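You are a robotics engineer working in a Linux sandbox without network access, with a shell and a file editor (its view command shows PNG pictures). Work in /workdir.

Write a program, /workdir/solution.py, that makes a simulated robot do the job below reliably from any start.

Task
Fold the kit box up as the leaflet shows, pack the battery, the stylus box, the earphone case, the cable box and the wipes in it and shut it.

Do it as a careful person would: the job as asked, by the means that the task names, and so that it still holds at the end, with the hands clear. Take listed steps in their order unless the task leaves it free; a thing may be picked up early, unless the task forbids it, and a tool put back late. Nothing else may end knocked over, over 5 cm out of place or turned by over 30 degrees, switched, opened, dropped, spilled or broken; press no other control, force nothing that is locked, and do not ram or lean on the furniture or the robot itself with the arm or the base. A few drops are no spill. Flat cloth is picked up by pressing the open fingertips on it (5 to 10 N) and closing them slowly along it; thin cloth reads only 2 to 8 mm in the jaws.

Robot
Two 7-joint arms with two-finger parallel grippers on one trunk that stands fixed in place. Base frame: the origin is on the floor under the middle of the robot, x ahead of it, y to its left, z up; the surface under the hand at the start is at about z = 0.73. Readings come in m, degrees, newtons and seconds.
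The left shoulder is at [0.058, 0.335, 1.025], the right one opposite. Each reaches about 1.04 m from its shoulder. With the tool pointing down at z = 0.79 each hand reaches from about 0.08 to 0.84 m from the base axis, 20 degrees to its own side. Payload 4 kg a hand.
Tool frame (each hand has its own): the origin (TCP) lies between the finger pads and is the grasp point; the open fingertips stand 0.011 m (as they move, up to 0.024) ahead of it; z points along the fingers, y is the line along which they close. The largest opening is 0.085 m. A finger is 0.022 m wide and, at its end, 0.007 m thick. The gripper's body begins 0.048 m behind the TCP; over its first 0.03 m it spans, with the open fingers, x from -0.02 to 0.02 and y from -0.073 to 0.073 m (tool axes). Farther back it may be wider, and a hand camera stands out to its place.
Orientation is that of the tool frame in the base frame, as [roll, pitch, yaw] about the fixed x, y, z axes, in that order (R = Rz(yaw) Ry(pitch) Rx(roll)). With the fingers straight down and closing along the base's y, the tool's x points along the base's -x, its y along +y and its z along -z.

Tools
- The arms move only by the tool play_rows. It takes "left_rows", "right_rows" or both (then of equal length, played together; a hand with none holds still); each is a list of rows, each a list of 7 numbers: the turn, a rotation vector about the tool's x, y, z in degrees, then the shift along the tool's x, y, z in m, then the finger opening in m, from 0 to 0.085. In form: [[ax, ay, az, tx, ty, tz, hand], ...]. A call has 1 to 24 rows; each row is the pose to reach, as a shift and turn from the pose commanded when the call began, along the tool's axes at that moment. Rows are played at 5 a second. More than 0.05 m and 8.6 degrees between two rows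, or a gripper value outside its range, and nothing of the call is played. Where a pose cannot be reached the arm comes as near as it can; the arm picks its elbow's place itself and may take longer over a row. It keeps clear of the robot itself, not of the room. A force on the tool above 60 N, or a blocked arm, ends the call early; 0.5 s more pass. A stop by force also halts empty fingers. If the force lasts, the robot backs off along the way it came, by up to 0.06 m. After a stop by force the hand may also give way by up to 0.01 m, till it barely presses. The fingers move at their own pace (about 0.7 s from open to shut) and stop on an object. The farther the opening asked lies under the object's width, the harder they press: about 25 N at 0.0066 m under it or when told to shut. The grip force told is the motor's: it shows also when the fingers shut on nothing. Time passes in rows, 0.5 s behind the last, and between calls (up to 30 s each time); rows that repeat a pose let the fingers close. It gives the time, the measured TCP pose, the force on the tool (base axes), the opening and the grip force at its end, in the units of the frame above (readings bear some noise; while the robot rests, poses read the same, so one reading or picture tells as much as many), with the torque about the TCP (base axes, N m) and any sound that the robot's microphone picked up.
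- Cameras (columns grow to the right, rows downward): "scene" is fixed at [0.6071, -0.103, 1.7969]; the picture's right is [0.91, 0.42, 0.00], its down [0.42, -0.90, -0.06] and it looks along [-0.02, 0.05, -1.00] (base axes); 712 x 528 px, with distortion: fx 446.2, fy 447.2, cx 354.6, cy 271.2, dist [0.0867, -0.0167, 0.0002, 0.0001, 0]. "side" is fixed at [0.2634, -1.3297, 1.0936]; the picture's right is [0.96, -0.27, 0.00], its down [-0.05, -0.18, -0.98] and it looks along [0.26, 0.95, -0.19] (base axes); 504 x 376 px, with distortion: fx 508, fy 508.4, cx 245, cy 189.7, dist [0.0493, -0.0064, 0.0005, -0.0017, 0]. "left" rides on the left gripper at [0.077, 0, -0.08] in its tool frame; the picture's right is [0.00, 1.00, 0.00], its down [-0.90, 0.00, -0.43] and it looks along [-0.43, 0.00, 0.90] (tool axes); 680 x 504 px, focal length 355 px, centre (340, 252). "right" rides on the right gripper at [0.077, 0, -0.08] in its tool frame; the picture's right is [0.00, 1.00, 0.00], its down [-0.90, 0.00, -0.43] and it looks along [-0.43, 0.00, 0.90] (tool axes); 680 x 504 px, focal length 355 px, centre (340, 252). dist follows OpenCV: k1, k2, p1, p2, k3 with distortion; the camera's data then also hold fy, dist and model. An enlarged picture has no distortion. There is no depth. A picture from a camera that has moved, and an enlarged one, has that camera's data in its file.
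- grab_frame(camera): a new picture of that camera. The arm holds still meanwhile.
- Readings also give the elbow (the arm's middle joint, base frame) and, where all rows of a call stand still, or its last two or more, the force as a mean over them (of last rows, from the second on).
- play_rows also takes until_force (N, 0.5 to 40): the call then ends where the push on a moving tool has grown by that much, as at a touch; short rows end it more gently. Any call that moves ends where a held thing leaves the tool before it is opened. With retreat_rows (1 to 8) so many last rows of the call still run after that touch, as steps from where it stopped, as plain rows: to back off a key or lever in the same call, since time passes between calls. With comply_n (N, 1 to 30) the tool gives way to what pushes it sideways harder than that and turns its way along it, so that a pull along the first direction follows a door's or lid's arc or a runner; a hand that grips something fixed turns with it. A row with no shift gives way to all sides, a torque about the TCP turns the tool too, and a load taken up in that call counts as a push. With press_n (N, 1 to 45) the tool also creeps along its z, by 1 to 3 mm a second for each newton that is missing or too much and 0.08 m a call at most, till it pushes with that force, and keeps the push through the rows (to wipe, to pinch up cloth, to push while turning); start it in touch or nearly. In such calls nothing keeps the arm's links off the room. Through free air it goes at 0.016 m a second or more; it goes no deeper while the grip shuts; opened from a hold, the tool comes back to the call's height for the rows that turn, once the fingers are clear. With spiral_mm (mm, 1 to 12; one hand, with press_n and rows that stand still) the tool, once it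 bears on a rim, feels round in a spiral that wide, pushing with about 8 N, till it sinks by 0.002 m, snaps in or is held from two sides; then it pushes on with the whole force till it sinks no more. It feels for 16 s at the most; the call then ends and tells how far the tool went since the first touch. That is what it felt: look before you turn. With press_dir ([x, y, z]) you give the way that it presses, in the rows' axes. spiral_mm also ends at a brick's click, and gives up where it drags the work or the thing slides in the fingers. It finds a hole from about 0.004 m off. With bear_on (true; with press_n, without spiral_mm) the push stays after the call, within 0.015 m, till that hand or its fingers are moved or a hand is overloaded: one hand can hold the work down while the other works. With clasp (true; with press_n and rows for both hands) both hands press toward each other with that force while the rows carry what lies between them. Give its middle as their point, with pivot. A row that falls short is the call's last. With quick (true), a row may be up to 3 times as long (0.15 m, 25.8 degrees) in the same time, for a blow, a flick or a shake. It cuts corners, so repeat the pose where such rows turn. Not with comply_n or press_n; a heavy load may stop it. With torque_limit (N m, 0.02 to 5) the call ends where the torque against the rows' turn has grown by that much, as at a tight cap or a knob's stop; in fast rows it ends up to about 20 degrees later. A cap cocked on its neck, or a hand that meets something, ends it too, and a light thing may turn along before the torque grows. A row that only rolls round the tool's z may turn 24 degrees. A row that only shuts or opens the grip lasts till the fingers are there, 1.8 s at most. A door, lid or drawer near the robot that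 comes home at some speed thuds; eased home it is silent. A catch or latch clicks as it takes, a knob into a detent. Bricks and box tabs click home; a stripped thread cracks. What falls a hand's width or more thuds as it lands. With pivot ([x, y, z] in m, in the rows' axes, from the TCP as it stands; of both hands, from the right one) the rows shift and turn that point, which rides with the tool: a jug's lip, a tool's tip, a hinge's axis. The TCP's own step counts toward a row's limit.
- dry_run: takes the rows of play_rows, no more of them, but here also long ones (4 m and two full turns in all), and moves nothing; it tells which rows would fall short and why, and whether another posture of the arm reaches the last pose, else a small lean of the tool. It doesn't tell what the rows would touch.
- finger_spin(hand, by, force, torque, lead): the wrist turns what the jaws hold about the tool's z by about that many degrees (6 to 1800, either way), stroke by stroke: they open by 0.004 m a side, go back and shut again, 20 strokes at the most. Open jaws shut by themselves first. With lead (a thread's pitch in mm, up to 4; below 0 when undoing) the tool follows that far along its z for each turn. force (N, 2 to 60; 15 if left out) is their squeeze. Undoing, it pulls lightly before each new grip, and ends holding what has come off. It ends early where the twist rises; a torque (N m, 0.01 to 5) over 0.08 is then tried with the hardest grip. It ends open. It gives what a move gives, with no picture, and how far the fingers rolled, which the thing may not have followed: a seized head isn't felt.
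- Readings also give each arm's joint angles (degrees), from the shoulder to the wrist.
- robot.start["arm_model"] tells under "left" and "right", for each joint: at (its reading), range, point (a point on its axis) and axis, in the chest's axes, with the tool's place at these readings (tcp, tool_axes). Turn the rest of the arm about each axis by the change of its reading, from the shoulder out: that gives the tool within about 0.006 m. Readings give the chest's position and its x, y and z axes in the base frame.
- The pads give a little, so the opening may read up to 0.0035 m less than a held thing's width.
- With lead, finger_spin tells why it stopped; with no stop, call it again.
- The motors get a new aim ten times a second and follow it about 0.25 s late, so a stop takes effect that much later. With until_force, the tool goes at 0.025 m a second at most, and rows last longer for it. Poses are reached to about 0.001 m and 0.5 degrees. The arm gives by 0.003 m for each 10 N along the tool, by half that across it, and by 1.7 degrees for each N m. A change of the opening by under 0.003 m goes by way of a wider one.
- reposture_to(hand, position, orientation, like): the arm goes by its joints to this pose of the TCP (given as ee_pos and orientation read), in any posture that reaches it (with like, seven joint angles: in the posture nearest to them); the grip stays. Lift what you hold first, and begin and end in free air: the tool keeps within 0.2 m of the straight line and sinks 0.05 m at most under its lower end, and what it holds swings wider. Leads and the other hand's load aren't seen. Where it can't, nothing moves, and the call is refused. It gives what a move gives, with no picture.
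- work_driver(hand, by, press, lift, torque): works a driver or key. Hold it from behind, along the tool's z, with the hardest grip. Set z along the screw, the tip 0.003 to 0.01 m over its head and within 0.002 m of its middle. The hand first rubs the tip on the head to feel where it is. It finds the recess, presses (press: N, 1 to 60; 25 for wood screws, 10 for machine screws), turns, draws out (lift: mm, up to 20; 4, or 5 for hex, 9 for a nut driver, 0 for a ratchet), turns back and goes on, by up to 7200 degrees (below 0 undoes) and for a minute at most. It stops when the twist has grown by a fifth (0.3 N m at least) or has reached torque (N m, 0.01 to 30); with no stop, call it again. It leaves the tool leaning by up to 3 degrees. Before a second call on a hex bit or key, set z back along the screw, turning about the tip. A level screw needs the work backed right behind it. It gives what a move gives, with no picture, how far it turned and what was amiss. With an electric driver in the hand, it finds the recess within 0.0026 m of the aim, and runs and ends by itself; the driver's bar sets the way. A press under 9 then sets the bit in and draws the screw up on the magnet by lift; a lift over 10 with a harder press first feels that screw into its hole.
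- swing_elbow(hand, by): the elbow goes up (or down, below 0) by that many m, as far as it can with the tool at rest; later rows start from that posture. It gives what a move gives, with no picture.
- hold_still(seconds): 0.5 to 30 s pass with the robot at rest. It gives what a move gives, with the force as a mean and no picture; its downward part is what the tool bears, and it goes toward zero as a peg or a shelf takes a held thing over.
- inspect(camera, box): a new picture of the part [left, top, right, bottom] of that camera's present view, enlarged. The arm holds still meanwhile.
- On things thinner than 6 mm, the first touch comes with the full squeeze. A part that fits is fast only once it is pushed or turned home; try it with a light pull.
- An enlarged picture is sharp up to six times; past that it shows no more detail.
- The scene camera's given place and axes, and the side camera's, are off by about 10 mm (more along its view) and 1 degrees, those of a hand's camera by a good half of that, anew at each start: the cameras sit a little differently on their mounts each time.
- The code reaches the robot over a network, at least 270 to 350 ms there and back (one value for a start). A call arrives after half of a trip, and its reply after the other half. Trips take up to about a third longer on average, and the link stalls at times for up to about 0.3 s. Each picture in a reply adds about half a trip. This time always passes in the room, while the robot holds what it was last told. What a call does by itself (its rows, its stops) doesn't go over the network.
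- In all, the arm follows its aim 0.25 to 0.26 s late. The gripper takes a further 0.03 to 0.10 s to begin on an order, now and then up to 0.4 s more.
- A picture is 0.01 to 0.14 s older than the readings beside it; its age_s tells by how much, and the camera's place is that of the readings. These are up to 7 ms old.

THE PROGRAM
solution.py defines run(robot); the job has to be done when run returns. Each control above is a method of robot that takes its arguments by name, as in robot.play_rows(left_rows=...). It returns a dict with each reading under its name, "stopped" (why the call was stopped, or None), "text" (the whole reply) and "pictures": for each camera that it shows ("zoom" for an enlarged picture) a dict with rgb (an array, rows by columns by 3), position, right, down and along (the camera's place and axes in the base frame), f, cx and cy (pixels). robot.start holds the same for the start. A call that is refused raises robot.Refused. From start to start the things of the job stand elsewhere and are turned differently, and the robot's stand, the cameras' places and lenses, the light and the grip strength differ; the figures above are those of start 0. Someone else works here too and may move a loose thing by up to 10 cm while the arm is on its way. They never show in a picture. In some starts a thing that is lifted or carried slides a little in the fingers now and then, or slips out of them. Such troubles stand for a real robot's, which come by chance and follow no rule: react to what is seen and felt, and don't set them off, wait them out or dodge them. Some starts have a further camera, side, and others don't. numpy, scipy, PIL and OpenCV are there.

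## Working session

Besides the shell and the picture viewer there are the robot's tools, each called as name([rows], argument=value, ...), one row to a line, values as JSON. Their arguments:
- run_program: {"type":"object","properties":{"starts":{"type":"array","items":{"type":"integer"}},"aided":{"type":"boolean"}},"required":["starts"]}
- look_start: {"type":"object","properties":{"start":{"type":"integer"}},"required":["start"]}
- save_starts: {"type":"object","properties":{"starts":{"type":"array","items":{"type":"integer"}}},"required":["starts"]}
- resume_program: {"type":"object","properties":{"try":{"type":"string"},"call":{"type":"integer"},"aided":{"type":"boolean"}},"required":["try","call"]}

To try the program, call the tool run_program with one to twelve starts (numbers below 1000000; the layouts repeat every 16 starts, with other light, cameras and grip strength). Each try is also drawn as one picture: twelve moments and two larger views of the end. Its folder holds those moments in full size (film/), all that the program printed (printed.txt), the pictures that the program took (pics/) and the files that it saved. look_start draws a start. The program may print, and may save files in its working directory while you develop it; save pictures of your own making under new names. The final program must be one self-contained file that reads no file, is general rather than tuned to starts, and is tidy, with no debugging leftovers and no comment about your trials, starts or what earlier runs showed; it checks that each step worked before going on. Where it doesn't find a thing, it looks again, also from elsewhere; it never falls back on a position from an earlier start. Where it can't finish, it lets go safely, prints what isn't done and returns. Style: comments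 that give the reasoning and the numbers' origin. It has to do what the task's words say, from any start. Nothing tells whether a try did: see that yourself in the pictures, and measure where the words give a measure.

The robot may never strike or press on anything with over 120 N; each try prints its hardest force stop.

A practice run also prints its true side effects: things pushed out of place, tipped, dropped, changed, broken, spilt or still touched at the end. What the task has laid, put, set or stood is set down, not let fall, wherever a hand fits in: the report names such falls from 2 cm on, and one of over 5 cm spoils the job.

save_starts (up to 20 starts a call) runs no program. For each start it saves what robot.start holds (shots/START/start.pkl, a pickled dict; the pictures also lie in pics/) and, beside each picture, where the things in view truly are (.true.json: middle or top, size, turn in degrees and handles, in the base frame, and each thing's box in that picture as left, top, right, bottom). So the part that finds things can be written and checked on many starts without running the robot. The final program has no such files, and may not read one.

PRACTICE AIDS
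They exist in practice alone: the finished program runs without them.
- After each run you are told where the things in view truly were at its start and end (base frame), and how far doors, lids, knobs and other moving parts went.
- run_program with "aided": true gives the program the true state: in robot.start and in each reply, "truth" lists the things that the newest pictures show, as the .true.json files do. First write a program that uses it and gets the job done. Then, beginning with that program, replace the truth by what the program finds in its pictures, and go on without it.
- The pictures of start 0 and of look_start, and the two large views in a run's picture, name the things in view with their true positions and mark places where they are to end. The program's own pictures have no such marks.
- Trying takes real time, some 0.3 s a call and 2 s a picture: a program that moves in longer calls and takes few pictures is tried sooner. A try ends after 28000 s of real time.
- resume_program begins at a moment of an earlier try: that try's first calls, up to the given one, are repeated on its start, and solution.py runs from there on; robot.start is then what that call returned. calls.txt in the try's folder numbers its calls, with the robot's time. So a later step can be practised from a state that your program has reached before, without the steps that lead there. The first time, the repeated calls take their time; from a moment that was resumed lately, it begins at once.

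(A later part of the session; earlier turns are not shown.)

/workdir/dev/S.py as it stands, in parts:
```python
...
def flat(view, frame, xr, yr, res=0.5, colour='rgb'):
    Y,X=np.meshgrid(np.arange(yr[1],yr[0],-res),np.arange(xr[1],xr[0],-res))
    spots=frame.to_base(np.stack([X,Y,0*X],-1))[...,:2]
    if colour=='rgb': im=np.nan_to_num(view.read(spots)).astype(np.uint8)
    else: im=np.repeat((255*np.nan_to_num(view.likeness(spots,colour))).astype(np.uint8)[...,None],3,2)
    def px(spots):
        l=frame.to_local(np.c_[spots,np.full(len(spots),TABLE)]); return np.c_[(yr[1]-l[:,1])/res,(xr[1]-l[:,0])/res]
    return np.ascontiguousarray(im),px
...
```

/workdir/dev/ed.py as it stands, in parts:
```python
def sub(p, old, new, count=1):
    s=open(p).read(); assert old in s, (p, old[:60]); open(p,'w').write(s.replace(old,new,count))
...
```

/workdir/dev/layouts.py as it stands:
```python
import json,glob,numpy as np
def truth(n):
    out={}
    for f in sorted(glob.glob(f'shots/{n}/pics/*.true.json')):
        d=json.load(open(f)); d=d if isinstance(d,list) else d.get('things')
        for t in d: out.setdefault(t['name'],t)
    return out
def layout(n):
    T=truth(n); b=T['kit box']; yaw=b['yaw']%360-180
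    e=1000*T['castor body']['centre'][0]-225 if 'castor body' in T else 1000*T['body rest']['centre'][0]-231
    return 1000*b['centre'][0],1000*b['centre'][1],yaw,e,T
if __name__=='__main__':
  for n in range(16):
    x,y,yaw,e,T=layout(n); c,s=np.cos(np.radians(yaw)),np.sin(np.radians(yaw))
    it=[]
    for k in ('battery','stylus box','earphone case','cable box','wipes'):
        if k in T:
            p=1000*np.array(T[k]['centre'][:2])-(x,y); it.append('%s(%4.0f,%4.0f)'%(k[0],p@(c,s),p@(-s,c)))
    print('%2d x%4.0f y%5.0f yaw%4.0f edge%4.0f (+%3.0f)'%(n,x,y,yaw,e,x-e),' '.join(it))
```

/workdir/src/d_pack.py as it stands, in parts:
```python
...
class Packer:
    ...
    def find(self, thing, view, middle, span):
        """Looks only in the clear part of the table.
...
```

```bash
cd /workdir && sed -n 281,540p src/c_fold.py
```

```text
    def raise_sides(self):
        """The side that has room to be pried goes first; the blank is then slid to make room for the other."""
        self.look_from(left=To((0, 90, 190), pointing(-90), 0), right=To((0, -200, 190), pointing(90), 0))
        first = -1 if self.near_side_spot()[1] > 22 else 1
        for side in (first, -first):
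            x, y = -40 * side, self.near_side_spot()[0] if side < 0 else 0
            self.fold_flap("right", 90, Flap((side * HALF_X, y), (-side, 0), WALL, 2 * HALF_Y), (x, y), 90, 148, press=13, passes=3)
            see(self, "side")
            self.press(20)
            self.fold_ear("right", side, 1)
            if side != first:
                shift = 0
            elif side < 0:
                shift = min(0, self.table_edge + 176 - self.box.origin[0])
            else:
                shift = max(0, 34 - self.near_side_spot()[1])
            self.fold_ear("right", side, -1, shift)
            self.folds.update({("side", side): (83, 6), ("front ear", side): (97, 10), ("back ear", side): (97, 10)})
            see(self, "ear")
            if self.holder:
                self.unpin()
            self.both([To((x, 150, 100))], [To((110 * side, -130, 100))])

    def raise_front(self):
        """The inner wall is folded up first; it is then the handle by which the front wall is raised."""
        hand = "left"
        crest = WALL + WALL_TOP
        self.look_from(left=To((0, 170, 100), pointing(-180)), right=To((0, -130, 100)))
        # A thing may lie right at the blank's edge. Coming off the card, the fingers edge it aside rather than land on it.
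        self.go(hand, To((0, 160, 40)), To((0, 160, 10)), To((0, 194, 10)), To((0, 188, 40)), step=15)
        self.fold_flap(hand, -180, Flap((0, HALF_Y + crest - 3), (0, -1), INNER + 3, 2 * HALF_X), (0, -50), -90, 122)
        self.go(hand, To((0, 135, 66), opening=60), STAY, STAY)
        self.go(hand, To((0, 133, 18)), To((0, 131, 18), opening=30), To((0, HALF_Y + crest, 18), opening=0), STAY, STAY,
                step=30)
        show(self, hand, "pinch")
        self.go(hand, *[To((0, HALF_Y + crest * cos(a), 18 + crest * sin(a)), load=(0, 7 * sin(a), -7 * cos(a)))
                        for a in range(10, 91, 10)], STAY, step=20)
        show(self, hand, "up"); see(self, "up")
        self.go(hand, To((0, 88, 68)), To((0, 98, 70), opening=44), To((0, 108, 110)))

    def roll_front(self):
        """One finger rolls the inner wall over and down while the other backs the front wall; then they close on it."""
        def lead(y, z, opening=36, load=(0, 0, 0)):
            return To((ROLL_X, y + opening / 2, z), opening=opening, load=load)

        self.go("left", lead(146, 110), step=30)
        # An elbow that has drifted far outward would put the forearm where the right wrist is to come.
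        x, y, _ = self.box.to_local(1000 * np.array(self.arms.now["left_elbow"]))
        note("elbow", (x - ROLL_X) / (y - HALF_Y))
        if x - ROLL_X > 0.5 * (y - HALF_Y):
            self.arms.raise_elbow("left", 70)
        self.go("left", lead(146, 62), lead(106, 68), lead(86, 76, load=(0, 3, 0)), step=30)
        self.go("left", lead(68, 76, load=(0, 4, 2)), lead(58, 67, load=(0, 4, 4)), lead(53, 55, load=(0, 2, 6)),
                lead(52, 43, load=(0, 0, 11)), STAY, step=8)
        show(self, "left", "over")
        self.go("left", lead(48, 40, 31, (0, 0, 10)), lead(48, 33, 31, (0, 0, 14)), STAY, step=5)
        show(self, "left", "half")
        self.go("left", lead(56, 28, 23, (0, 0, 12)), STAY, lead(63, 23, 16, (0, 0, 7)), STAY, step=5)
        show(self, "left", "most")
        self.go("left", lead(70, 22, 5), STAY, STAY, step=5)
        show(self, "left", "shut")
        see(self, "rolled")

    def flatten_front(self):
        """The right jaws reach below the rolled wall's free edge; from there they have the leverage to press it flat."""
        def straddle(outer, z, opening):
            return To((-ROLL_X, outer - opening / 2, z), pointing(0), opening)

        self.go("right", To((-ROLL_X, 0, 80), pointing(0), 56), straddle(86, 80, 56), straddle(86, 50, 56))
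        self.go("right", straddle(86, 9, 56), step=20)
        self.go("right", straddle(83, 9, 44), straddle(82, 9, 30), straddle(81, 9, 16), straddle(74, 9, 0), STAY, STAY, step=8)
        show(self, "right", "flat"); show(self, "left", "   "); see(self, "flat")
        self.go("left", To(opening=20), STAY, To((ROLL_X, 73, 14)), To(opening=0), STAY, STAY, step=15)
        show(self, "right", "both"); show(self, "left", "   "); see(self, "both")
        middle = self.tip("right")[1]
        self.go("right", To(opening=30), STAY, To((-ROLL_X, middle, 75)), To((-ROLL_X, middle - 20, 80), pointing(90, 12, -90), 0))
        return middle

    def lock_front(self, middle):
        """Presses on the wall's top, which lies at Y = `middle`, till its two tabs click and it is level: 40 to 46 N.

        The top still slopes, so a push inward adds to the moment that levels it. The left jaws ease their grip,
        to let the inner wall slide, and draw it down.
        """
        top = vec(-ROLL_X, middle - 1, 48)
        self.both([To(opening=6)], [To(top + UP * 20), To(top + UP * 6), To(top, load=UP * 15), STAY], step=15)
        show(self, "right", "on"); show(self, "left", "   ")
        for force in (44, 48, 51):
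            if self.tip("right")[2] < 35 or self.arms.clicks >= 2 and self.force("right")[2] > 46:
                break
            self.both([To(self.tip("left") - UP * 2, load=UP * 12), STAY, STAY, STAY],
                      [To(self.tip("right") - UP * 2, load=(0, 9, force)), STAY, STAY, STAY], step=5, touching=SHOULDER, bend=45)
            show(self, "right", "top"); show(self, "left", "   "); see(self, "top")
        self.both([To(self.tip("left"))], [To(top + UP * 6), To(top + UP * 60)], step=12)
        see(self, "locked")

    def close_front(self):
        """Rolls the front wall over the ears and locks it; without both clicks it is flattened and pressed anew."""
        self.roll_front()
        self.unpin()
        for _ in range(4):
            self.lock_front(self.flatten_front())
            if self.arms.clicks >= 2:
                self.folds.update({"front wall": (89, 1), "wall top": (91, 0), "inner wall": (90, 0)})
                for side in (1, -1):
                    self.folds.update({("side", side): (90, 1), ("front ear", side): (90, 0)})
                return
        raise Trouble("the front wall's tabs did not click home")

    def slide(self, place):
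        """Slides the box to a new place by its front wall."""
        grip = To((ROLL_X, 73, 22), pointing(-180))
        self.go("left", grip, To(opening=0), STAY)
        self.box = place
        self.go("left", grip, STAY, step=15)
        self.go("left", To(opening=34), To((ROLL_X, 73, 100)), To((0, 60, 110), pointing(-110)))

    def square_up(self):
        """Both wings need table beside them, short of the leaflet, and the left hand has to reach the lid."""
        self.go("right", To((60, -120, 110)), To((0, -250, 110), pointing(90)))
        front = self.box.to_base((0, HALF_Y, 0))[1] + max(0, 45 - abs(self.box.yaw))
        self.slide(Frame(np.clip(480, self.table_edge + 191, self.table_edge + 223), front - HALF_Y, 0))

    def azimuth(self, hand, x, y):
        """The way for the hand to lean over a point of the box: toward its shoulder, but not over the near wing."""
        out = self.box.to_local(SHOULDER[hand])[:2] - (x, y)
        return min(115, math.degrees(math.atan2(out[1], out[0])))

    def crease_lid_flaps(self):
        """Wings and tuck flap are creased while the table backs the lid.

        Laid right over, the wings spring back to square. The tuck flap is left short of that: the lid has no catch,
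        and only the flap's push on the front wall keeps it shut.
        """
        for side in (1, -1):
            if side < 0 and self.box.origin[0] < 450:
                # The near wing would lie too close under the right shoulder; the far one no longer needs room.
                self.go("left", To((ROLL_X, 73, 100), pointing(-180), 34))
                self.slide(Frame(self.table_edge + 256, self.box.origin[1], 0))
            spot = (-45 * side, -180)
            self.fold_flap("right", 90, Flap((side * LID_X, -200), (-side, 0), WING, 130), spot, self.azimuth("left", *spot),
                           170, press=12, passes=2)
            self.folds["wing", side] = (96, 4)
            see(self, "wing", at=(0, -130, 20))
            self.unpin(100)
            self.both([To((0, -40, 110))], [To((110 * side, -290, 100))])
        self.fold_flap("right", 0, Flap((0, LID_END), (0, 1), TUCK, 210), (-10, -172), self.azimuth("left", -10, -172), 105)
        self.folds["tuck flap"] = (60, 6)
        see(self, "flap", at=(0, -130, 20))
        self.unpin(100)

    def behind_lid(self, angle, offset):
        """Back wall and lid go up as one panel; this is a point `offset` behind its far corner and 20 mm lower."""
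        return vec(0, -HALF_Y - PANEL * cos(angle) - offset, PANEL * sin(angle) - 20)

    def raise_back(self):
        """Lifting the lid by a wing breaks the back wall's crease and leaves room for the fingers behind it.

        A crease gives at once when it is bent back, so the jaws hold the wing a little past square.
        """
        def hold(angle, above=0.0, opening=None):
            lift = turn((-1, 0, 0), angle)
            attitude = lift @ turn((0, -1, 0), 10) @ pointing(90, 27, -90)
            tip = vec(0, -HALF_Y, 0) + lift @ vec(LID_X - 3.5, -135, 19 + above)
            return To(tip - UP * lowest_corner(attitude, 3), attitude, opening)

        def push(angle, offset=8.0):
            """The fingers lean away, so that they bear on the lid's corner and clear the flap that sticks out there."""
            return To(self.behind_lid(angle, offset), pointing(90, 25, -90), 0, (0, -1.5, 0))

        self.both([To((-40, 0, 110), pointing(-180, 24, 90), 0)], [To((100, -280, 100))])
        self.look_from(left=To((-40, 0, 110)), right=hold(0, 60, 34))
        self.pin("left", -40, 0, 24)
        self.go("right", hold(0), To(opening=0), STAY, step=30)
        show(self, "right", "pinch")
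        self.go("right", *[hold(angle) for angle in range(6, 61, 6)], STAY, STAY, step=20)
        show(self, "right", "lifted"); see(self, "lifted", at=(0, -130, 20))
        self.go("right", To(opening=34), To((100, -160, 185)), To((60, -260, 185)), To((0, -310, 150), pointing(90, 25, -90), 0))
        see(self, "let go", at=(0, -130, 20))
        self.go("right", push(12, 35))
        self.go("right", *[push(angle) for angle in np.linspace(12, 94, 8)], STAY, STAY, step=14)
        show(self, "right", "back"); see(self, "back", at=(0, -130, 20))
        self.go("right", *[push(angle, 15) for angle in (75, 60, 45)], To((0, -290, 120)), To((0, -300, 240), pointing(0)), step=30)
        self.unpin(120)
        self.folds.update({"back wall": (38, 8), "lid": (3, 6)})
        see(self, "rest", at=(0, -130, 20))

    def lower_lid(self):
        """The right jaws cup back wall and lid; the left fingers back the light box, then tuck the flap in."""
        hinge = vec(0, -HALF_Y, WALL + CARD / 2)

        def jaws(front, lean, load=(0, 0, 0)):
            """The open right hand, with the inner edge of its front fingertip at `front`."""
            attitude = pointing(0, lean, -90)
            middle = front - 42.5 * vec(0, cos(lean), sin(lean))
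            return To(middle - UP * lowest_corner(attitude, 85), attitude, 85, load)

        def behind(angle, clear=0.0):
            return jaws(self.behind_lid(angle, 12.5 + clear) + UP * 5, 10)

        def on(elevation, radius, lean):
            out = CARD / 2 + 9 * max(0, sin(elevation - lean))
            return jaws(hinge + turn((1, 0, 0), elevation) @ vec(0, radius, out), lean, 2 * vec(0, -sin(elevation), cos(elevation)))

        def cup(elevation, load, gap=0.0):
            lean = elevation + 6.5
            return jaws(vec(0, -HALF_Y - CARD / 2 - gap, 38) + 85 * vec(0, cos(lean), sin(lean)), lean, load)

        def tuck(elevation, angle, radius=24, force=0.0):
            """The left fingertips' upper edge on the flap, which hangs `angle` forward of plumb."""
            edge = hinge + turn((1, 0, 0), elevation) @ vec(0, PANEL - WALL, 0) + turn((1, 0, 0), angle) @ vec(0, CARD / 2, -radius)
            return To(edge + (0, 9.5, -11), load=force * vec(0, cos(angle), sin(angle)))

        self.arms.travel("left", self.box, (0, 130, 110), 90, 30, 90, 60)
        self.arms.travel("right", self.box, (0, -320, 240), 0)
        self.look_from(left=To((0, 130, 110)), right=jaws(vec(0, -280, 220), 10))
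        self.both([To((0, 105, 28)), To((0, 88, 26))], [behind(30, 30)])
        self.go("right", *[behind(angle) for angle in (35, 50, 65, 80, 92)], on(80, 127, 12), on(70, 118, 16), on(58, 105, 22),
                on(46, 90, 28), on(36, 76, 32), cup(28, (0, -1, 2), 9), step=15)
        show(self, "right", "cup"); show(self, "left", "   "); see(self, "cup")
        self.go("right", cup(26, (0, -5, 2)), STAY, step=6)
        show(self, "right", "clamp"); show(self, "left", "   "); see(self, "clamp")
        self.go("left", To((0, 125, 30)), To((0, 125, 85)))
        self.both([tuck(20, 75, 30), tuck(20, 50), tuck(20, 35, force=3), tuck(20, 20, force=5), tuck(20, 5, force=6), STAY],
                  [cup(20, (0, -1, 2)), STAY, cup(20, (0, -2, 2)), cup(20, (0, -4, 3)), cup(20, (0, -5, 3)), STAY], step=8)
        show(self, "right", "tuck"); show(self, "left", "   "); see(self, "tuck"); see(self, "tuck", cam="left")
        self.both([tuck(15, 3, 23, 6), tuck(10, 0, 13, 6), STAY], [cup(15, (0, -5, 4)), cup(10, (0, -5, 5)), STAY], step=5)
        show(self, "right", "in"); show(self, "left", "   "); see(self, "in")
        self.go("left", To((0, 100, 55)), To((0, 110, 30)), To((0, 88, 26)), step=20)
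        see(self, "in")
        self.go("right", cup(5, (0, -3, 5)), cup(0, (0, -4, 6)), cup(-2, (0, -5, 12)), STAY, STAY, step=5)
        show(self, "right", "home"); show(self, "left", "   "); see(self, "home")
        self.go("right", cup(0, (0, -2, 0)), cup(3, (0, 0, 0), 5), STAY, step=4)
        show(self, "right", "off"); see(self, "off")
        self.both([To((0, 120, 32)), To((0, 140, 120))], [jaws(vec(0, -40, 100), 10), jaws(vec(0, -200, 230), 10)])
        see(self, "end"); see(self, "end", cam="left")

    def is_shut(self):
        """Seen at a slant from behind, a lid that gapes by 10 mm stands out 14 mm past the shut box's outline."""
        self.arms.travel("right", self.box, (0, -130, 220), -75, 35, -75)
        self.go("right", To((0, -120, 160)))
        views = self.views()
        self.go("right", To((0, -130, 220)))
        model = box_model({**self.folds, "back wall": (89, 1), "lid": (92, 2), "tuck flap": (87, 0),
                           ("back ear", 1): (93, 0), ("back ear", -1): (93, 0)})
        box, support = self.eyes.fit(model, self.box, views, (14, 6, 3))
        note("shut", support, *[view.spill(model, box) for view in views], *self.box.to_local(box.origin)[:2])
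        return max(view.spill(model, box) for view in views) < 0.06

    def shut_lid(self):
        for _ in range(3):
            self.lower_lid()
            if self.is_shut():
                return
            self.folds.update({"back wall": (65, 25), "lid": (55, 35)})
        raise Trouble("the lid does not stay shut")
```

```bash
cd /workdir && cat src/d_pack.py src/e_main.py; cat dev/t21.py; cat dev/res.py; cat dev/dbg.py dev/full.py dev/quiet.py
```

```text
# The things to pack, with their width, length and height, and where each goes: the middle in the box's frame
# and the direction of its length. Fingers need 17 mm beside a thing and 29 mm toward a wall, so the long things
# lie along the back, where the wall leans away, and the short ones in a row in front of them, 23 mm apart.
# The back ears reach in to X = 64, so the long things are held off their middles by `hold` along X.
Thing = namedtuple("Thing", "name colour size place lengthwise hold")
THINGS = (Thing("battery", (-0.14, 0.22), (44, 88, 19), (-56, -32), 0, 13),
          Thing("stylus box", (0.9, -0.05), (24, 105, 17), (48, -40), 0, -11),
          Thing("earphone case", WHITE, (42, 52, 19), (-64, 26), 90, 0),
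          Thing("cable box", (0.3, -0.8), (38, 66, 18), (64, 17), 90, 0),
          Thing("wipes", (-0.57, 0.0), (40, 56, 17), (0, 25), 90, 0))
# Heights of the fingertips: when they grip a thing on the table, and when they carry it over the 48 mm walls.
GRIP, CARRY = 4.0, 66.0


class Packer:
    """Puts the things into the open box, looking before each grip and after each release."""

    def __init__(self, folder):
        self.folder, self.arms, self.eyes = folder, folder.arms, folder.eyes
        self.hand = None

    def middle(self):
        """The middle of the table's clear part, in front of the box."""
        return vec(self.folder.table_edge + 205, self.folder.box.origin[1] + 200, TABLE)

    def find(self, thing, view, middle, span):
        """Looks only in the clear part of the table.

        Past it lie a pale floor, the leaflets (410 mm from the edge) and another job's blue jig (490 mm from the box),
        which could pass for the white case or the battery.
        """
        view.box, edge = self.folder.box, self.folder.table_edge
        low, high = np.clip([middle[:2] - span, middle[:2] + span], (edge + 20, -1000), (edge + 400, view.box.origin[1] + 465))
        lying = self.eyes.find(block_model(thing), view, (low + high) / 2, (high - low) / 2)
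        return lying if lying and lying.origin[0] < edge + 405 else None

    def from_above(self, middle, half):
        """The scene camera's picture of a square of the table, with the hands out of its way."""
        self.arms.park([self.hand] if self.hand else SHOULDER)
        self.hand = None
        return self.eyes.close_up(middle[:2], half)

    def overview(self):
        """Where each thing lies according to the scene camera; None for those it does not show."""
        middle = self.middle()
        view = self.from_above(middle, 430)
        return {thing: self.find(thing, view, middle, (205, 360)) for thing in THINGS}

    def search(self, thing):
        """Looks for a thing with the scene camera, and then all along the table with the left hand's."""
        lying = self.overview()[thing]
        for y in (280, 20, 400):
            if lying is None:
                spot = vec(self.folder.table_edge + 190, self.folder.box.origin[1] + y)
                self.take("left")
                self.arms.travel("left", BASE, (*spot, 240), -90, opening=85)
                lying = self.find(thing, self.eyes.view("left"), spot, (220, 160))
        return lying

    def take(self, hand):
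        """Only one hand at a time is over the table."""
        if self.hand not in (None, hand):
            self.arms.park([self.hand])
        self.hand = hand

    def plan(self, thing, lying):
        """Chooses the hand, its headings at both ends, and the pitch that lets it reach both.

        The pitch has to be the same at both ends for the thing to land flat. The hand's camera, which sticks out
        by 100 mm, has to stay off the leaflets: they stand 410 mm behind the table's edge and lean back by 1 in 2.
        """
        box, plans = self.folder.box, []
        ends = lying.to_base((0, 0, GRIP)), box.to_base((*thing.place, GRIP + CARD))
        for hand, (low, high) in HEADINGS.items():
            picks, drops = ([h for h in yaw + np.arange(-540, 541, 180) if low <= h <= high]
                            for yaw in (lying.yaw, box.yaw + thing.lengthwise))
            for pick, drop, pitch in itertools.product(picks, drops, range(-24, 25, 4)):
                cost = abs(pitch) * (1 if pitch > 0 else 1.5) + abs(pick - drop) / 30 + 10 * (hand == "right")
                for tip, heading, weight in zip(ends, (pick, drop), (1.5, 6)):
                    attitude = pointing(heading, pitch, heading + 180)
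                    span = np.linalg.norm(tip - 333 * attitude[:, 2] - SHOULDER[hand])
                    camera = BASE.to_local(tip + attitude @ (100, 0, -90))
                    cost += weight * max(0, span - 705, 265 - span)
                    cost += 4 * max(0, camera[0] - camera[2] / 2 - self.folder.table_edge - 385)
                plans.append((cost, hand, pick, drop, pitch))
        return min(plans)[1:]

    def fly(self, spot, height, heading, pitch, opening=None):
        """Moves the working hand over a spot; it turns only while it is well away from the leaflets."""
        arms, hand, limit = self.arms, self.hand, self.folder.table_edge + 300
        here = BASE.to_local(arms.tip(hand))
        if here[0] > limit + 5 and not arms.move(BASE, {hand: [To((limit, *here[1:]))]}):
            return False
        # The raised lid stands up to 190 mm high behind the box.
        level = max(height, here[2]) if here[1] < self.folder.box.origin[1] - HALF_Y else min(here[2], height + 60)
        return (arms.travel(hand, BASE, (min(spot[0], limit), spot[1], level), heading, pitch, heading + 180, opening)
                and (level < height + 3 and spot[0] < limit or arms.move(BASE, {hand: [To((*spot[:2], height))]})))

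    def look(self, thing):
        """Finds a thing within 130 mm of the working hand."""
        return self.find(thing, self.eyes.view(self.hand), self.arms.tip(self.hand), (130, 130))

    def in_box(self, lying):
        return (np.abs(self.folder.box.to_local(lying.origin)[:2]) < (HALF_X, HALF_Y)).all()

    def packed(self, thing, lying, tolerance):
        """Wings and tuck flap come down 109 mm to either side and 63 mm in front of the middle."""
        width, length, _ = thing.size
        corners = self.folder.box.to_local(lying.to_base([(x, y, 0) for x, y in strip(length / 2, -width / 2, width / 2)]))
        astray = np.linalg.norm(corners[:, :2].mean(axis=0) - thing.place)
        note("lies", thing.name, *corners[:, :2].mean(axis=0), (lying.yaw - self.folder.box.yaw - thing.lengthwise + 90) % 180 - 90)
        return astray < tolerance and np.abs(corners[:, 0]).max() < 108 and -70 < corners[:, 1].min() and corners[:, 1].max() < 62

    def descend(self, spot, height, attitude=None):
        """Comes down to within 22 mm of `height`, slowly so that the arm settles, and the rest of the way by touch.

        A light touch may be no more than a jolt or a springy ear, so it only counts if a firmer push meets it too.
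        """
        arms, hand = self.arms, self.hand
        return (arms.move(BASE, {hand: [To(spot + UP * (height + 52), attitude), To(spot + UP * (height + 22)), STAY]}, step=15)
                and any(arms.move(BASE, {hand: [To(spot + UP * height), STAY]}, until_force=force) for force in (4, 8)))

    def grip(self, thing, lying, heading, pitch, ahead):
        """Grips a thing `ahead` of its middle and lifts it. Returns how high the fingertips were, or None."""
        arms, hand = self.arms, self.hand
        spot = lying.origin - UP * TABLE + turn(UP, heading)[:, 0] * ahead
        arrived = self.descend(spot, GRIP, pointing(heading, pitch, heading + 180))
        height = GRIP if arrived else arms.tip(hand)[2] - TABLE + 1
        arms.move(BASE, {hand: [To(spot + UP * height, opening=thing.size[0] - 16), STAY, STAY]})
        show(self.folder, hand, "grip"); note("aim", *self.folder.box.to_local(spot)[:2])
        height = arms.tip(hand)[2] - TABLE
        if arms.width(hand) < thing.size[0] - 10:
            return None
        return height if arms.move(BASE, {hand: [To(spot + UP * (height + CARRY - GRIP))]}, step=20) else None

    def lay(self, thing, heading, pitch, height, ahead):
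        """Carries the thing to its place and sets it down by touch; a look shows whether it has slid in the fingers."""
        arms, hand, offset = self.arms, self.hand, turn(UP, heading)[:, 0] * ahead
        place = self.folder.box.to_base((*thing.place, 0)) - UP * TABLE + offset
        if not self.fly(place, height + CARRY - GRIP, heading, pitch):
            return False
        tip = BASE.to_local(arms.tip(hand))
        gripped = Frame(*(tip - offset)[:2], heading)
        held, support = self.eyes.fit(block_model(thing, tip[2] - height), gripped, [self.eyes.view(hand)], (28, 10, 3))
        note("held", support, *gripped.to_local(held.origin)[:2], held.yaw - heading)
        if support > 8:
            place += gripped.origin - held.origin
        self.descend(place, height + CARD - 4)
        show(self.folder, hand, "down")
        return True

    def let_go(self, thing):
        """The jaws open only a little, as the neighbours lie close."""
        tip = BASE.to_local(self.arms.tip(self.hand))
        self.arms.move(BASE, {self.hand: [To(tip, opening=thing.size[0] + 7), STAY, To(tip + UP * 25), To((*tip[:2], CARRY + 10))]}, step=25)

    def drag(self, thing, lying):
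        """Draws a thing 30 mm sideways with a fingertip on its top: one that stands falls over, one that lies slides."""
        goal = self.folder.box.to_base((*thing.place, 0)) if self.in_box(lying) else self.middle()
        way = lying.axes[:, 1] * math.copysign(1, lying.to_local(goal)[1])
        hand, heading, _, pitch = self.plan(thing, lying)
        self.take(hand)
        # On the leading half of its top, the finger's own pressure does not hold the thing upright.
        spot = lying.origin + 6 * way
        self.fly(spot, max(CARRY, thing.size[2] + 25), heading, pitch, 0)
        self.arms.move(BASE, {hand: [To((*spot[:2], 10))]}, until_force=4)
        top = BASE.to_local(self.arms.tip(hand))
        show(self.folder, hand, "drag from")
        self.arms.move(BASE, {hand: [To(top, load=UP * 8), To(top + 30 * way, load=UP * 8 - 4 * way), STAY]}, step=8, touching=[hand])
        show(self.folder, hand, "drag to")
        self.arms.rise(hand, top[2] + 60)

    def tip_over(self, thing):
        """A thing that has fallen out of the hand may stand on its end or its side; from 30 mm on, that is too tall."""
        width, length, height = thing.size
        shapes = [thing._replace(size=size) for size in ((height, width, length), (height, length, width)) if size[2] > 30]
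        lost_at = self.arms.tip(self.hand)
        for _ in range(3):
            view = self.from_above(lost_at, 250)
            standing = [(shape, lying) for shape in shapes if (lying := self.find(shape, view, lost_at, (150, 150)))]
            if not standing:
                return
            note("standing", standing[0][0].size); check(self.folder, thing.name, standing[0][1])
            self.drag(*standing[0])

    def pack_thing(self, thing, lying):
        """Packs a thing; if it has been moved, slips or lands badly, it is found and gripped anew."""
        misses = 0
        for attempt in range(12):
            lying = lying or self.search(thing)
            if lying is None:
                raise Trouble(f"the {thing.name} cannot be found")
            hand, pick, drop, pitch = self.plan(thing, lying)
            note("plan", thing.name, hand, pick, drop, pitch)
            self.take(hand)
            self.fly(lying.origin, CARRY, pick, pitch, thing.size[0] + (9 if self.in_box(lying) else 18))
            expected, lying = lying, self.look(thing)
            check(self.folder, thing.name, lying)
            if lying is None:
                continue
            turned = (lying.yaw - expected.yaw + 90) % 180 - 90
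            if np.linalg.norm(lying.origin - expected.origin) > 20 or abs(turned) > 15:
                continue
            # Where the fingers found no room, they try farther along the thing.
            ahead = (thing.hold * cos(drop - self.folder.box.yaw), thing.size[1] / 4, -thing.size[1] / 4)[misses % 3]
            height = self.grip(thing, lying, pick + turned, pitch, ahead)
            misses += height is None
            # A thing that lands high has either slid down in the fingers or come to rest on a neighbour.
            laid = (height is not None and self.lay(thing, drop, pitch, height, ahead)
                    and self.arms.tip(hand)[2] - TABLE - height < CARD + 8 + 2 * attempt)
            self.let_go(thing)
            if not laid:
                self.tip_over(thing)
            lying = laid and self.look(thing) or self.search(thing)
            check(self.folder, thing.name, lying)
            # What was felt to land in its place, and shows nowhere else, lies there in the shade.
            if laid and (lying is None or self.packed(thing, lying, 10 + 4 * attempt)):
                return
            if lying and height is None and misses % 2 == 0:
                self.drag(thing, lying)
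                lying = None
        raise Trouble(f"the {thing.name} could not be packed")

    def pack(self):
        """Packs the things in the task's order, then checks from above that none lies outside the box."""
        self.arms.park()
        self.arms.home(420)
        for done in range(4):
            found = self.overview()
            self.folder.measure()
            astray = [thing for thing, lying in found.items() if not (self.in_box(lying) if lying else done)]
            if not astray:
                return
            for thing in astray:
                self.pack_thing(thing, found[thing])
        raise Trouble("not all things stay in the box")


def run(robot):
    folder = Folder(Arms(robot), Eyes(robot))
    steps = [("find the blank", folder.survey),
             ("fold up the sides and ears", folder.raise_sides),
             ("raise the front wall", folder.raise_front),
             ("roll and lock the front wall", folder.close_front),
             ("square up the box", folder.square_up),
             ("crease the lid's flaps", folder.crease_lid_flaps),
             ("raise the back wall", folder.raise_back),
             ("pack the things", Packer(folder).pack),
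             ("shut the lid", folder.shut_lid)]
    try:
        while steps:
            stage(folder, steps[0][0])
            steps[0][1]()
            steps.pop(0)
        print("The box is folded, packed and shut.")
    except (Trouble, robot.Refused) as trouble:
        print(f"Stopped: {trouble}. Not done: {', '.join(name for name, _ in steps)}.")
        with suppress(Trouble, robot.Refused):
            folder.arms.withdraw()
from t15 import *
import types, S
last=[]; S.note=lambda *a:last.append(a)
def shapes(t):
    w,l,h=t.size; return [t._replace(size=s) for s in ((h,w,l),(h,l,w)) if s[2]>30]
if sys.argv[1]=='t':
    e,st=eyes(239,'pack_the_things','052'); v=view(e,[p for p in pics(239,'052') if '262_zoom' in p][0])
    p=Packer(types.SimpleNamespace(arms=None,eyes=e,box=Frame(482,-57,1),table_edge=st['edge']))
    for s in shapes(TH['earphone case']):
        last.clear(); g=p.find(s,v,vec(420,-30),(150,150)); print(s.size,last,g and (g.origin,g.yaw))
else:
  n=0
  for k,c in enumerate(cases):
    if 'over' not in c['tag'] or c['n']%2!=int(sys.argv[1]): continue
    v=V(c['run'],c['n'],c['pic']); t=TH[c['name']]; f=Frame(*c['pose']); box=Frame(*c['box'])
    p=Packer(types.SimpleNamespace(arms=None,eyes=E(c['run'],c['n']),box=box,table_edge=c['edge']))
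    for s in shapes(t):
        last.clear(); g=p.find(s,v,f.origin[:2]+(5,30),(150,150)); n+=1
        if g: print(c['run'],c['n'],c['name'],c['tag'],s.size,np.round(last[-1][1:],2).tolist(),np.round(g.origin-f.origin))
  print(n)
"""usage: res.py runs/NNN_startK stage_prefix nsteps -> builds solution.py that resumes at that stage"""
import sys, glob, pickle, base64, re
d, pre, n = sys.argv[1], sys.argv[2], int(sys.argv[3])
p = [f for f in glob.glob(d + '/stage_*.pkl') if pre in f][0]
st = pickle.load(open(p, 'rb'))
calls = [l.split() for l in open(d + '/calls.txt') if l[0].isdigit()]
call = min(calls, key=lambda c: abs(float(c[1]) - st['time']))
print(p, 'time', st['time'], 'call', call)
src = ''.join(open(f).read() for f in sorted(glob.glob('/workdir/src/*.py'))) + open('/workdir/dev/dbg.py').read()
name = p.split('stage_')[1][:-4]
src = src.replace('    try:\n        while steps:', '''    steps = restore(folder, steps)
    try:
        while steps:''').replace('Eyes(robot))', 'Eyes.__new__(Eyes))')
src += '''
def restore(f, steps):
    import pickle, base64
    st = pickle.loads(base64.b64decode(%r))
    robot = f.arms.robot; e = f.eyes; e.robot = robot
    e.mounts, e.knowledge = st["mounts"], st["knowledge"]
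    e.scene = robot.grab_frame(camera="scene")["pictures"]["scene"]
    e.greys = st.get("greys") or {c: View(c, e.scene if c == "scene" else robot.grab_frame(camera=c)["pictures"][c], np.zeros(6)).grey for c in Eyes.CAMERAS}
    f.box, f.table_edge, f.folds = Frame(*st["box"]), st["edge"], st["folds"]
    f.holder, f.anchor, f.pressure = st["holder"], st["anchor"], st["pressure"]
    f.arms.aim, f.arms.wanted, f.arms.opening = st["aim"], st["wanted"], st["opening"]
    names = [s[0].replace(" ", "_").replace("'", "") for s in steps]
    i = names.index(%r)
    f.arms.clicks = 2 if i > 3 else 0
    return steps[i:i + %d]
''' % (base64.b64encode(open(p, 'rb').read()).decode(), name, n)
open('/workdir/solution.py', 'w').write(src)


np.set_printoptions(suppress=True, linewidth=200)
_log = open("log.txt", "w")
def print(*a):
    _log.write(" ".join(str(x) for x in a) + "\n"); _log.flush()
SHORTN = {"left side": "LS", "right side": "RS", "left front ear": "LFE", "right front ear": "RFE", "left back ear": "LBE", "right back ear": "RBE", "front wall": "FW", "wall top": "WT", "inner wall": "IW", "back wall": "BW", "lid": "LID", "left lid wing": "LW", "right lid wing": "RW", "lid flap": "TF"}
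def truth_box(r):
    t = [t for t in r.get("truth", []) if t["name"] == "kit box"]
    if not t: return None
    t = t[0]; yaw = (t["yaw"] % 360) - 180
    ax = [np.array(k["axis"]) for k in r["truth"] if k["name"] in ("kit box front wall", "kit box wall top", "kit box inner wall", "kit box back wall", "kit box lid")]
    if ax:
        a = ax[0] * np.sign(ax[0] @ turn(UP, yaw)[:, 0]); yaw = (math.degrees(math.atan2(a[1], a[0])) + yaw) / 2
    return Frame(1000 * t["centre"][0], 1000 * t["centre"][1], yaw)
def show(f, hand, tag):
    print(tag, hand[0], np.round(f.tip(hand), 1), "F", np.round(f.force(hand), 1), "w%.1f" % f.arms.width(hand), (f.arms.now["stopped"] or "")[:30], "t%.0f" % f.arms.now["time"])
_cams = {}
def zoom_at(robot, cam, p, half):
    c = _cams[cam] = _cams.get(cam) or robot.grab_frame(camera=cam)["pictures"][cam]
    d = p / 1000 - c["position"]; z = d @ c["along"]
    u, v = c["f"] * (d @ c["right"]) / z + c["cx"], c["f"] * (d @ c["down"]) / z + c["cy"]
    w = half / 1000 / z * c["f"]; H, W = c["rgb"].shape[:2]
    return robot.inspect(camera=cam, box=[int(x) for x in (max(0, u - w), max(0, v - w * .74), min(W, u + w), min(H, v + w * .74))])
def see(f, tag, cam="scene", half=200, at=(0, -20, 30)):
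    robot = f.arms.robot
    r = robot.grab_frame(camera=cam) if cam in SHOULDER else zoom_at(robot, cam, f.box.to_base(at), half)
    b = truth_box(r)
    a = {t["name"][8:]: t["now"] for t in r.get("truth", []) if "now" in t and t["name"].startswith("kit box")}
    print("   ", tag, " ".join("%s=%.0f" % (SHORTN.get(k, k), v) for k, v in sorted(a.items())), "" if b is None else "err %s %.1f" % (np.round(f.box.to_local(b.origin)[:2]), b.yaw - f.box.yaw))
_jl = open("joints.txt", "w")
_play0 = Arms._play
def _play1(self, poses, options):
    try: return _play0(self, poses, options)
    finally:
        _jl.write("%.1f %s %s\n" % (self.now["time"], np.round(self.now["left_joint angles"]), np.round(self.now["right_joint angles"]))); _jl.flush()
        for h, w in poses.items():
            d = np.linalg.norm(w[-1][0] - self.pose(h)[0])
            if d > 27: _jl.write("   bend %s %.1f %s\n" % (h, d, self.now["stopped"]))
        for k, v in self.now.items():
            if "heard" in k: print("SOUND", v)
            if "out of reach" in k or "clear" in k: print("SHORT", k, v, len(next(iter(poses.values()))))
        if self.now["stopped"] and "until_force" not in options: print("STOP", self.now["stopped"])
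Arms._play = _play1
def truth_edge(r):
    for t in r.get("truth", []):
        if t["name"] == "castor body": return 1000 * t["centre"][0] - 236
        if t["name"] == "body rest": return 1000 * t["centre"][0] - 242
def note(*a): print("  #", *["%.2f" % x if isinstance(x, (float, np.floating)) else x for x in a])
_seen = {}
_view0 = Eyes.view
def _view1(self, camera, picture=None):
    if picture is None:
        r = self.robot.grab_frame(camera=camera); picture = r["pictures"][camera]; _seen.update({t["name"]: t for t in r.get("truth", [])})
    return _view0(self, camera, picture)
Eyes.view = _view1
def check(f, tag, lying=0):
    T = {t["name"]: t for t in f.arms.robot.start.get("truth", [])}; T.update(_seen)
    if not T: return
    if tag == "edge": print("    edge %.0f true %.0f" % (f.table_edge, truth_edge(f.arms.robot.start) or 0)); return
    if lying != 0:
        t = T.get(tag)
        if t: print("    ", tag, "none" if lying is None else "err %s %.1f" % (np.round(1000 * np.array(t["centre"][:2]) - lying.origin[:2], 1), (t["yaw"] - lying.yaw) % 180 - 90), "z", t["centre"][2], "tilt", t.get("tilt"))
        return
    b = truth_box({"truth": list(T.values())})
    print("    ", tag, "err %s %.1f" % (np.round(f.box.to_local(b.origin)[:2], 1), b.yaw - f.box.yaw), "at", np.round(f.box.origin[:2]), "%.1f" % f.box.yaw)
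    if tag == "measured" and RESCUE and (np.linalg.norm((b.origin - f.box.origin)[:2]) > 4 or abs(b.yaw - f.box.yaw) > 1.3): print("     RESCUE"); f.box = b
RESCUE = False
_calls = [0]
def stage(f, name):
    import pickle
    print("==", name, "t%.0f" % f.arms.now["time"])
    pickle.dump(dict(box=f.box and (*f.box.origin[:2], f.box.yaw), edge=f.table_edge, folds=f.folds, greys=f.eyes.greys, mounts=f.eyes.mounts, knowledge=f.eyes.knowledge, holder=f.holder, anchor=f.anchor, pressure=f.pressure,
                     aim=f.arms.aim, wanted=f.arms.wanted, opening=f.arms.opening, time=f.arms.now["time"], scene={k: v for k, v in f.eyes.scene.items() if k != "rgb"}), open("stage_%s.pkl" % name.replace(" ", "_").replace("'", ""), "wb"))
    return
def see(*a, **k): pass
```

```bash
cd /workdir && cat dev/ed.py && python3 - <<'E'
import sys; sys.path.insert(0,'dev')
from ed import *
sub(D,'''            if not standing:
                return
''','''            # A tall shape also fits within the outline of a thing that lies flat.
            if not standing or self.find(thing, view, lost_at, (150, 150)):
                return
''')
E
dev/mk full && python3 dev/mock.py | tail -3; python3 dev/res.py runs/052_start236 roll 3; sed -n 210,220p runs/052_start239/calls.txt; grep -n "^21[4-9] " runs/052_start239/calls.txt
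```

```text
def sub(p, old, new, count=1):
    s=open(p).read(); assert old in s, (p, old[:60]); open(p,'w').write(s.replace(old,new,count))
def between(p,a,b,new):
    s=open(p).read(); i=s.index(a); j=s.index(b,i) if b else len(s); open(p,'w').write(s[:i]+new+s[j:])
A,B,C,D,E=['/workdir/src/'+n for n in ('a_motion.py','b_see.py','c_fold.py','d_pack.py','e_main.py')]
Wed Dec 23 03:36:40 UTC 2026
13 The box is folded, packed and shut. 427s crease the lid close 10
14 The box is folded, packed and shut. 431s crease the lid close 10
15 The box is folded, packed and shut. 412s crease the lid close 9
runs/052_start236/stage_roll_and_lock_the_front_wall.pkl time 184.5 call ['83', '184.5', 's', 'play_rows']
210 439.0 s play_rows
211 439.3 s grab_frame
212 441.2 s play_rows
213 443.1 s play_rows
214 444.6 s play_rows
215 446.2 s play_rows
216 449.2 s play_rows
217 450.8 s play_rows
218 451.1 s grab_frame
219 453.1 s play_rows
220 456.7 s play_rows
214:214 444.6 s play_rows
215:215 446.2 s play_rows
216:216 449.2 s play_rows
217:217 450.8 s play_rows
218:218 451.1 s grab_frame
219:219 453.1 s play_rows
```

resume_program(try="052_start236", call=83, aided=true)

```text
start 236: the program ran to its end; ended at 398 s after 126 calls; force stops 0; side effects: none; picture: runs/053_start236/film.png
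truly, at the start (base frame, m): kit box middle [0.6, -0.242, 0.731], turned -177.0 degrees; battery middle [0.477, -0.01, 0.739], turned -114.0 degrees; kit box inside top [0.6, -0.243, 0.733], turned -177.0 degrees; stylus box middle [0.503, 0.081, 0.738], turned 108.0 degrees; earphone case middle [0.752, -0.057, 0.739], turned -101.0 degrees; cable box middle [0.63, 0.084, 0.739], turned 135.0 degrees; wipes middle [0.746, 0.072, 0.738], turned 4.0 degrees; grey castor wheel middle [0.483, 0.158, 0.739], turned -90.0 degrees; grey castor wheel middle [0.483, 0.242, 0.739], turned -90.0 degrees; kit box right side middle [0.461, -0.249, 0.731], turned to 0.0 degrees (shut 90.0, open 0.0); castor stem middle [0.483, 0.315, 0.758], turned -90.0 degrees; kit box right front ear middle [0.456, -0.147, 0.731], turned to -0.0 degrees (shut 90.0, open 0.0); kit box right back ear middle [0.467, -0.348, 0.731], turned to 0.0 degrees (shut 90.0, open 0.0); kit box front wall middle [0.595, -0.142, 0.731], turned to -0.0 degrees (shut 90.0, open 0.0); castor body middle [0.624, 0.218, 0.757], turned -90.0 degrees; brake disc middle [0.467, 0.358, 0.752], turned -90.0 degrees
truly, at the end (base frame, m): kit box middle [0.583, -0.195, 0.732], turned -179.0 degrees; battery middle [0.477, -0.01, 0.739], turned -114.0 degrees; kit box inside top [0.583, -0.196, 0.733], turned -179.0 degrees; stylus box middle [0.503, 0.081, 0.738], turned 108.0 degrees; earphone case middle [0.752, -0.057, 0.739], turned -101.0 degrees; cable box middle [0.63, 0.084, 0.739], turned 135.0 degrees; wipes middle [0.746, 0.072, 0.738], turned 4.0 degrees; kit box lid flap middle [0.59, -0.469, 0.747], turned to 56.5 degrees (shut 90.0, open 0.0); kit box lid middle [0.588, -0.388, 0.731], turned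 to 0.0 degrees (shut 90.0, open 0.0); kit box back wall middle [0.586, -0.294, 0.732], turned to -0.0 degrees (shut 90.0, open 0.0); kit box right lid wing middle [0.478, -0.393, 0.749], turned to 94.8 degrees (shut 90.0, open 0.0); kit box right back ear middle [0.493, -0.265, 0.754], turned to 101.0 degrees (shut 90.0, open 0.0); kit box left lid wing middle [0.699, -0.388, 0.749], turned to 95.4 degrees (shut 90.0, open 0.0); kit box left back ear middle [0.676, -0.265, 0.754], turned to 91.0 degrees (shut 90.0, open 0.0); kit box right side middle [0.466, -0.198, 0.754], turned to 89.5 degrees (shut 90.0, open 0.0); kit box left side middle [0.7, -0.191, 0.754], turned to 89.5 degrees (shut 90.0, open 0.0)
truly, parts that move: kit box right side turns from 90 (shut) to 0 (open) degrees: 0 at the start, 0 to 145.3 on the way, 89.5 at the end; kit box right front ear turns from 90 (shut) to 0 (open) degrees: -0 at the start, -23.7 to 172 on the way, 89.6 at the end; kit box right back ear turns from 90 (shut) to 0 (open) degrees: 0 at the start, -23.7 to 172 on the way, 101 at the end; kit box front wall turns from 90 (shut) to 0 (open) degrees: -0 at the start, -0.1 to 93 on the way, 89.4 at the end; kit box right lid wing turns from 90 (shut) to 0 (open) degrees: 0 at the start, 0 to 172 on the way, 94.8 at the end; kit box lid flap turns from 90 (shut) to 0 (open) degrees: 0 at the start, 0 to 109.6 on the way, 56.5 at the end; kit box lid turns from 90 (shut) to 0 (open) degrees: 0 at the start, -0.2 to 0.2 on the way, 0 at the end; kit box inner wall turns from 90 (shut) to 0 (open) degrees: 0 at the start, -2.4 to 129.1 on the way, 87.6 at the end
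```

```bash
cd /workdir && cat runs/053_start236/log.txt; grep -n "pry\|arc\|edge\|half" runs/052_start236/log.txt | head -40
```

```text
== roll and lock the front wall t184
  # elbow -0.12
over l [-64.9  69.7  41.2] F [ 2.4 -0.6  6.6] w37.0  t192
half l [-65.   64.   33.2] F [ 0.   2.7 14.9] w35.2  t195
most l [-65.1  68.2  32. ] F [-0.5  2.6 18.6] w25.9  t196
shut l [-65.1  69.3  31. ] F [-2.8  2.8 12.4] w23.2  t198
    rolled BW=0 FW=90 IW=122 LBE=91 LS=85 RBE=101 RFE=90 RS=85 WT=18 err [1. 2.] -0.2
flat r [65.4 71.6  6.4] F [ 1.9 -3.6  0. ] w18.8  t211
    l [-64.7  72.1  28. ] F [-0.6  6.1  9.8] w13.3  t211
    flat FW=91 IW=126 LBE=91 LFE=90 LS=87 RBE=101 RFE=90 RS=87 WT=43 err [4. 0.] 0.8
both r [65.4 74.2  9.4] F [ 1.1 -0.9  1. ] w9.2  t215
    l [-65.1  73.1  14.6] F [-1.3  1.5 -0.5] w9.2  t215
    both FW=91 IW=121 LBE=91 LFE=90 LS=88 RBE=101 RFE=90 RS=88 WT=58 err [3. 0.] 0.5
on r [65.2 75.1 49.5] F [-1.2 -0.9 17.9] w0.0  t223
    l [-65.3  73.2  13.8] F [-0.3  1.  -4.9] w9.2  t223
SOUND click, click
top r [64.3 72.8 44.9] F [ 6.2  7.  38.3] w0.0  t226
    l [-65.5  73.    7.8] F [ 2.4 -6.   7.7] w9.3  t226
    top FW=90 IW=87 LBE=91 LFE=90 LS=90 RBE=101 RFE=90 RS=90 WT=93 err [ 2. -0.] 0.0
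top r [64.3 72.6 44.6] F [ 0.6  8.1 49.9] w0.0  t228
    l [-65.6  73.    3.6] F [ 0.2  1.7 10.2] w9.3  t228
    top FW=90 IW=87 LBE=91 LFE=90 LS=90 RBE=101 RFE=90 RS=90 WT=94 err [ 2. -0.] -0.2
    locked FW=90 IW=87 LBE=91 LFE=90 LS=90 RBE=101 RFE=90 RS=90 WT=94 err [ 3. -1.] 0.0
== square up the box t231
== crease the lid's flaps t242
  # measure 156.49 0.00 3.04 -0.37 0.07
     measured err [-0.4  0.3] -0.1 at [ 581. -200.] 0.1
pin l [ -46.9 -183.     2.4] F [ 0.1 -3.8 12.4] w0.0  t249
half r [ 153.4 -198.8   -0.2] F [15.7  0.2  6.5] w0.0  t254
edge r [ 153.4 -198.8   -0.2] F [16.5 -0.2  9.3] w0.0  t255
arc r [ 139.  -199.8   29.9] F [8.4 0.2 4.2] w0.0  t258
square r [ 124.2 -199.6   35.9] F [ 6.3  1.7 10.6] w0.0  t259
crease r [  95.6 -199.5    5. ] F [ 3.5 -0.3 13.1] w0.0  t262
  # stands 0.00 2.09 -1.08 -0.33
     after err [ 1.8 -0.4] -0.1 at [ 579. -200.] 0.1
    wing BW=-0 LBE=91 LW=96 LS=90 LID=0 TF=0 RBE=101 RW=0 RS=90 err [ 2. -0.] -0.1
  # measure 272.64 0.00 2.28 -0.26 -0.38
     measured err [-0.3  0.2] 0.3 at [ 581. -200.] -0.3
pin l [  45.8 -181.5    2.5] F [-1.6 -0.6 13.5] w0.0  t284
half r [-152.8 -199.    -0.2] F [-9.2 -1.2  7.7] w0.0  t288
edge r [-152.2 -198.7   -0.1] F [-13.5   1.6   6.4] w0.0  t289
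arc r [-135.3 -199.4   29.4] F [-0.1 -0.2 -0.5] w0.0  t292
square r [-116.5 -200.    30.1] F [-0.1 -0.7 -0.4] w0.0  t294
crease r [ -97.1 -199.     2.4] F [-1.4 -1.7 13. ] w0.0  t297
  # stands 0.98 -1.07 -1.15 0.51
     after err [-1.9 -0.5] 0.3 at [ 585. -198.] -0.3
  # measure 274.26 0.00 -0.57 -1.13 0.54
     measured err [-0.7  1. ] -0.2 at [ 583. -199.] 0.2
pin l [  44.8 -180.9    2.4] F [-1.5 -0.8 12.8] w0.0  t314
half r [-159.7 -200.3   -0.3] F [-18.2  -0.   14.4] w0.0  t318
edge r [-157.6 -201.3    0.8] F [-12.   -0.7   2.6] w0.0  t319
arc r [-132.5 -201.2   29. ] F [-0.5  0.   0. ] w0.0  t322
square r [-118.  -199.3   28.6] F [ 0.5  0.3 -0.3] w0.0  t323
crease r [ -98.6 -199.5    2.3] F [-2.2 -2.2 15.1] w0.0  t326
  # stands 1.00 3.10 -1.00 0.88
     after err [ 2.2 -0.4] 0.9 at [ 582. -198.] 0.2
  # measure 238.39 0.00 2.83 -0.74 0.99
     measured err [-0.4  1.3] -0.4 at [ 584. -198.] 1.2
pin l [  43.6 -179.1    2.2] F [-3.6  1.2 15.7] w0.0  t345
half r [-158.6 -202.2   -0. ] F [-15.5  -1.3   9.6] w0.0  t348
edge r [-159.2 -202.7   -0. ] F [-15.2   0.7   8.2] w0.0  t350
arc r [-134.3 -200.3   29. ] F [-4.4 -1.2  2.8] w0.0  t353
square r [-120.4 -200.    35.1] F [-7.7 -1.  15.8] w0.0  t354
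crease r [ -95.8 -198.7    4.2] F [ 2.2 -0.6 11.4] w0.0  t357
  # stands 0.00 3.56 -0.61 0.32
     after err [2.7 0.7] 0.7 at [ 583. -197.] 1.2
    wing BW=-0 LBE=91 LW=96 LS=90 LID=0 TF=0 RBE=101 RW=95 RS=90 err [3. 1.] 0.7
  # measure 156.38 0.00 4.38 -0.48 0.22
     measured err [-0.9  0.6] -0.1 at [ 585. -196.] 1.4
pin l [  -9.5 -172.3    2.4] F [ 1.  -2.1 12.2] w0.0  t379
half r [   0.5 -306.4   -0.1] F [ -0.5 -10.8   9.6] w0.0  t383
edge r [   0.6 -305.8   -0.2] F [  0.3 -16.4  10.3] w0.0  t384
arc r [   0.  -287.9   32.6] F [ 1.8 -8.2  5.7] w0.0  t387
square r [  -0.2 -273.    36.6] F [-3.7 -5.5 14.2] w0.0  t388
crease r [   0.2 -258.2   34.7] F [-5.2  2.4 18. ] w0.0  t390
  # stands 0.00 -0.07 -1.94 0.26
     after err [-0.9 -1.7] 0.4 at [ 585. -193.] 1.4
    flap BW=-0 LBE=91 LW=95 LS=90 LID=0 TF=56 RBE=101 RW=95 RS=90 err [-1. -2.] 0.4
The box is folded, packed and shut.
2:  # search 0.98 580.78
9:half r [-167.3    0.2   -0.2] F [-11.5  -0.   10.8] w0.1  t40
10:edge r [-166.7    0.2   -0.2] F [-14.7   0.8   3.9] w0.1  t42
11:arc r [-147.1    0.1   36.9] F [-9.7  0.9  8.9] w0.1  t45
18:half r [165.8  -0.2  -0.3] F [14.6  0.3  7.8] w0.0  t100
19:edge r [165.6  -0.1  -0.3] F [16.   0.6  8.1] w0.0  t102
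20:arc r [146.6  -0.1  37.6] F [ 7.7 -1.9  5.5] w0.0  t104
29:half l [  1.1 176.   -0.3] F [-2.3 16.5  8.5] w0.0  t163
30:edge l [  1.4 175.4  -0.2] F [-2.7 21.4  8. ] w0.0  t164
31:arc l [ -0.1 154.6  40.4] F [2.2 9.2 6.5] w0.0  t167
39:half l [-64.5  63.7  35.1] F [-0.8  4.3 17. ] w36.2  t194
57:half r [ 153.4 -199.2   -0.2] F [14.4  1.3  8.2] w0.1  t248
58:edge r [ 153.1 -199.1   -0.2] F [16.3 -0.4  6.5] w0.1  t249
59:arc r [ 138.9 -200.    29.6] F [9.5 1.6 5.2] w0.1  t252
64:half r [-153.9 -199.9   -0.2] F [-11.7  -1.4   9.1] w0.1  t279
65:edge r [-153.3 -200.1   -0.2] F [-15.1   1.1   5.3] w0.1  t281
66:arc r [-142.7 -200.8   27.1] F [-10.1  -0.3   3.3] w0.1  t284
71:half r [   0.3 -307.1   -0.2] F [  0.9 -12.4   8.7] w0.1  t313
72:edge r [   0.4 -306.7   -0.2] F [ -1.9 -15.2  10.5] w0.1  t315
73:arc r [   0.3 -288.1   32.7] F [ 1.2 -8.7  6.3] w0.1  t318
```

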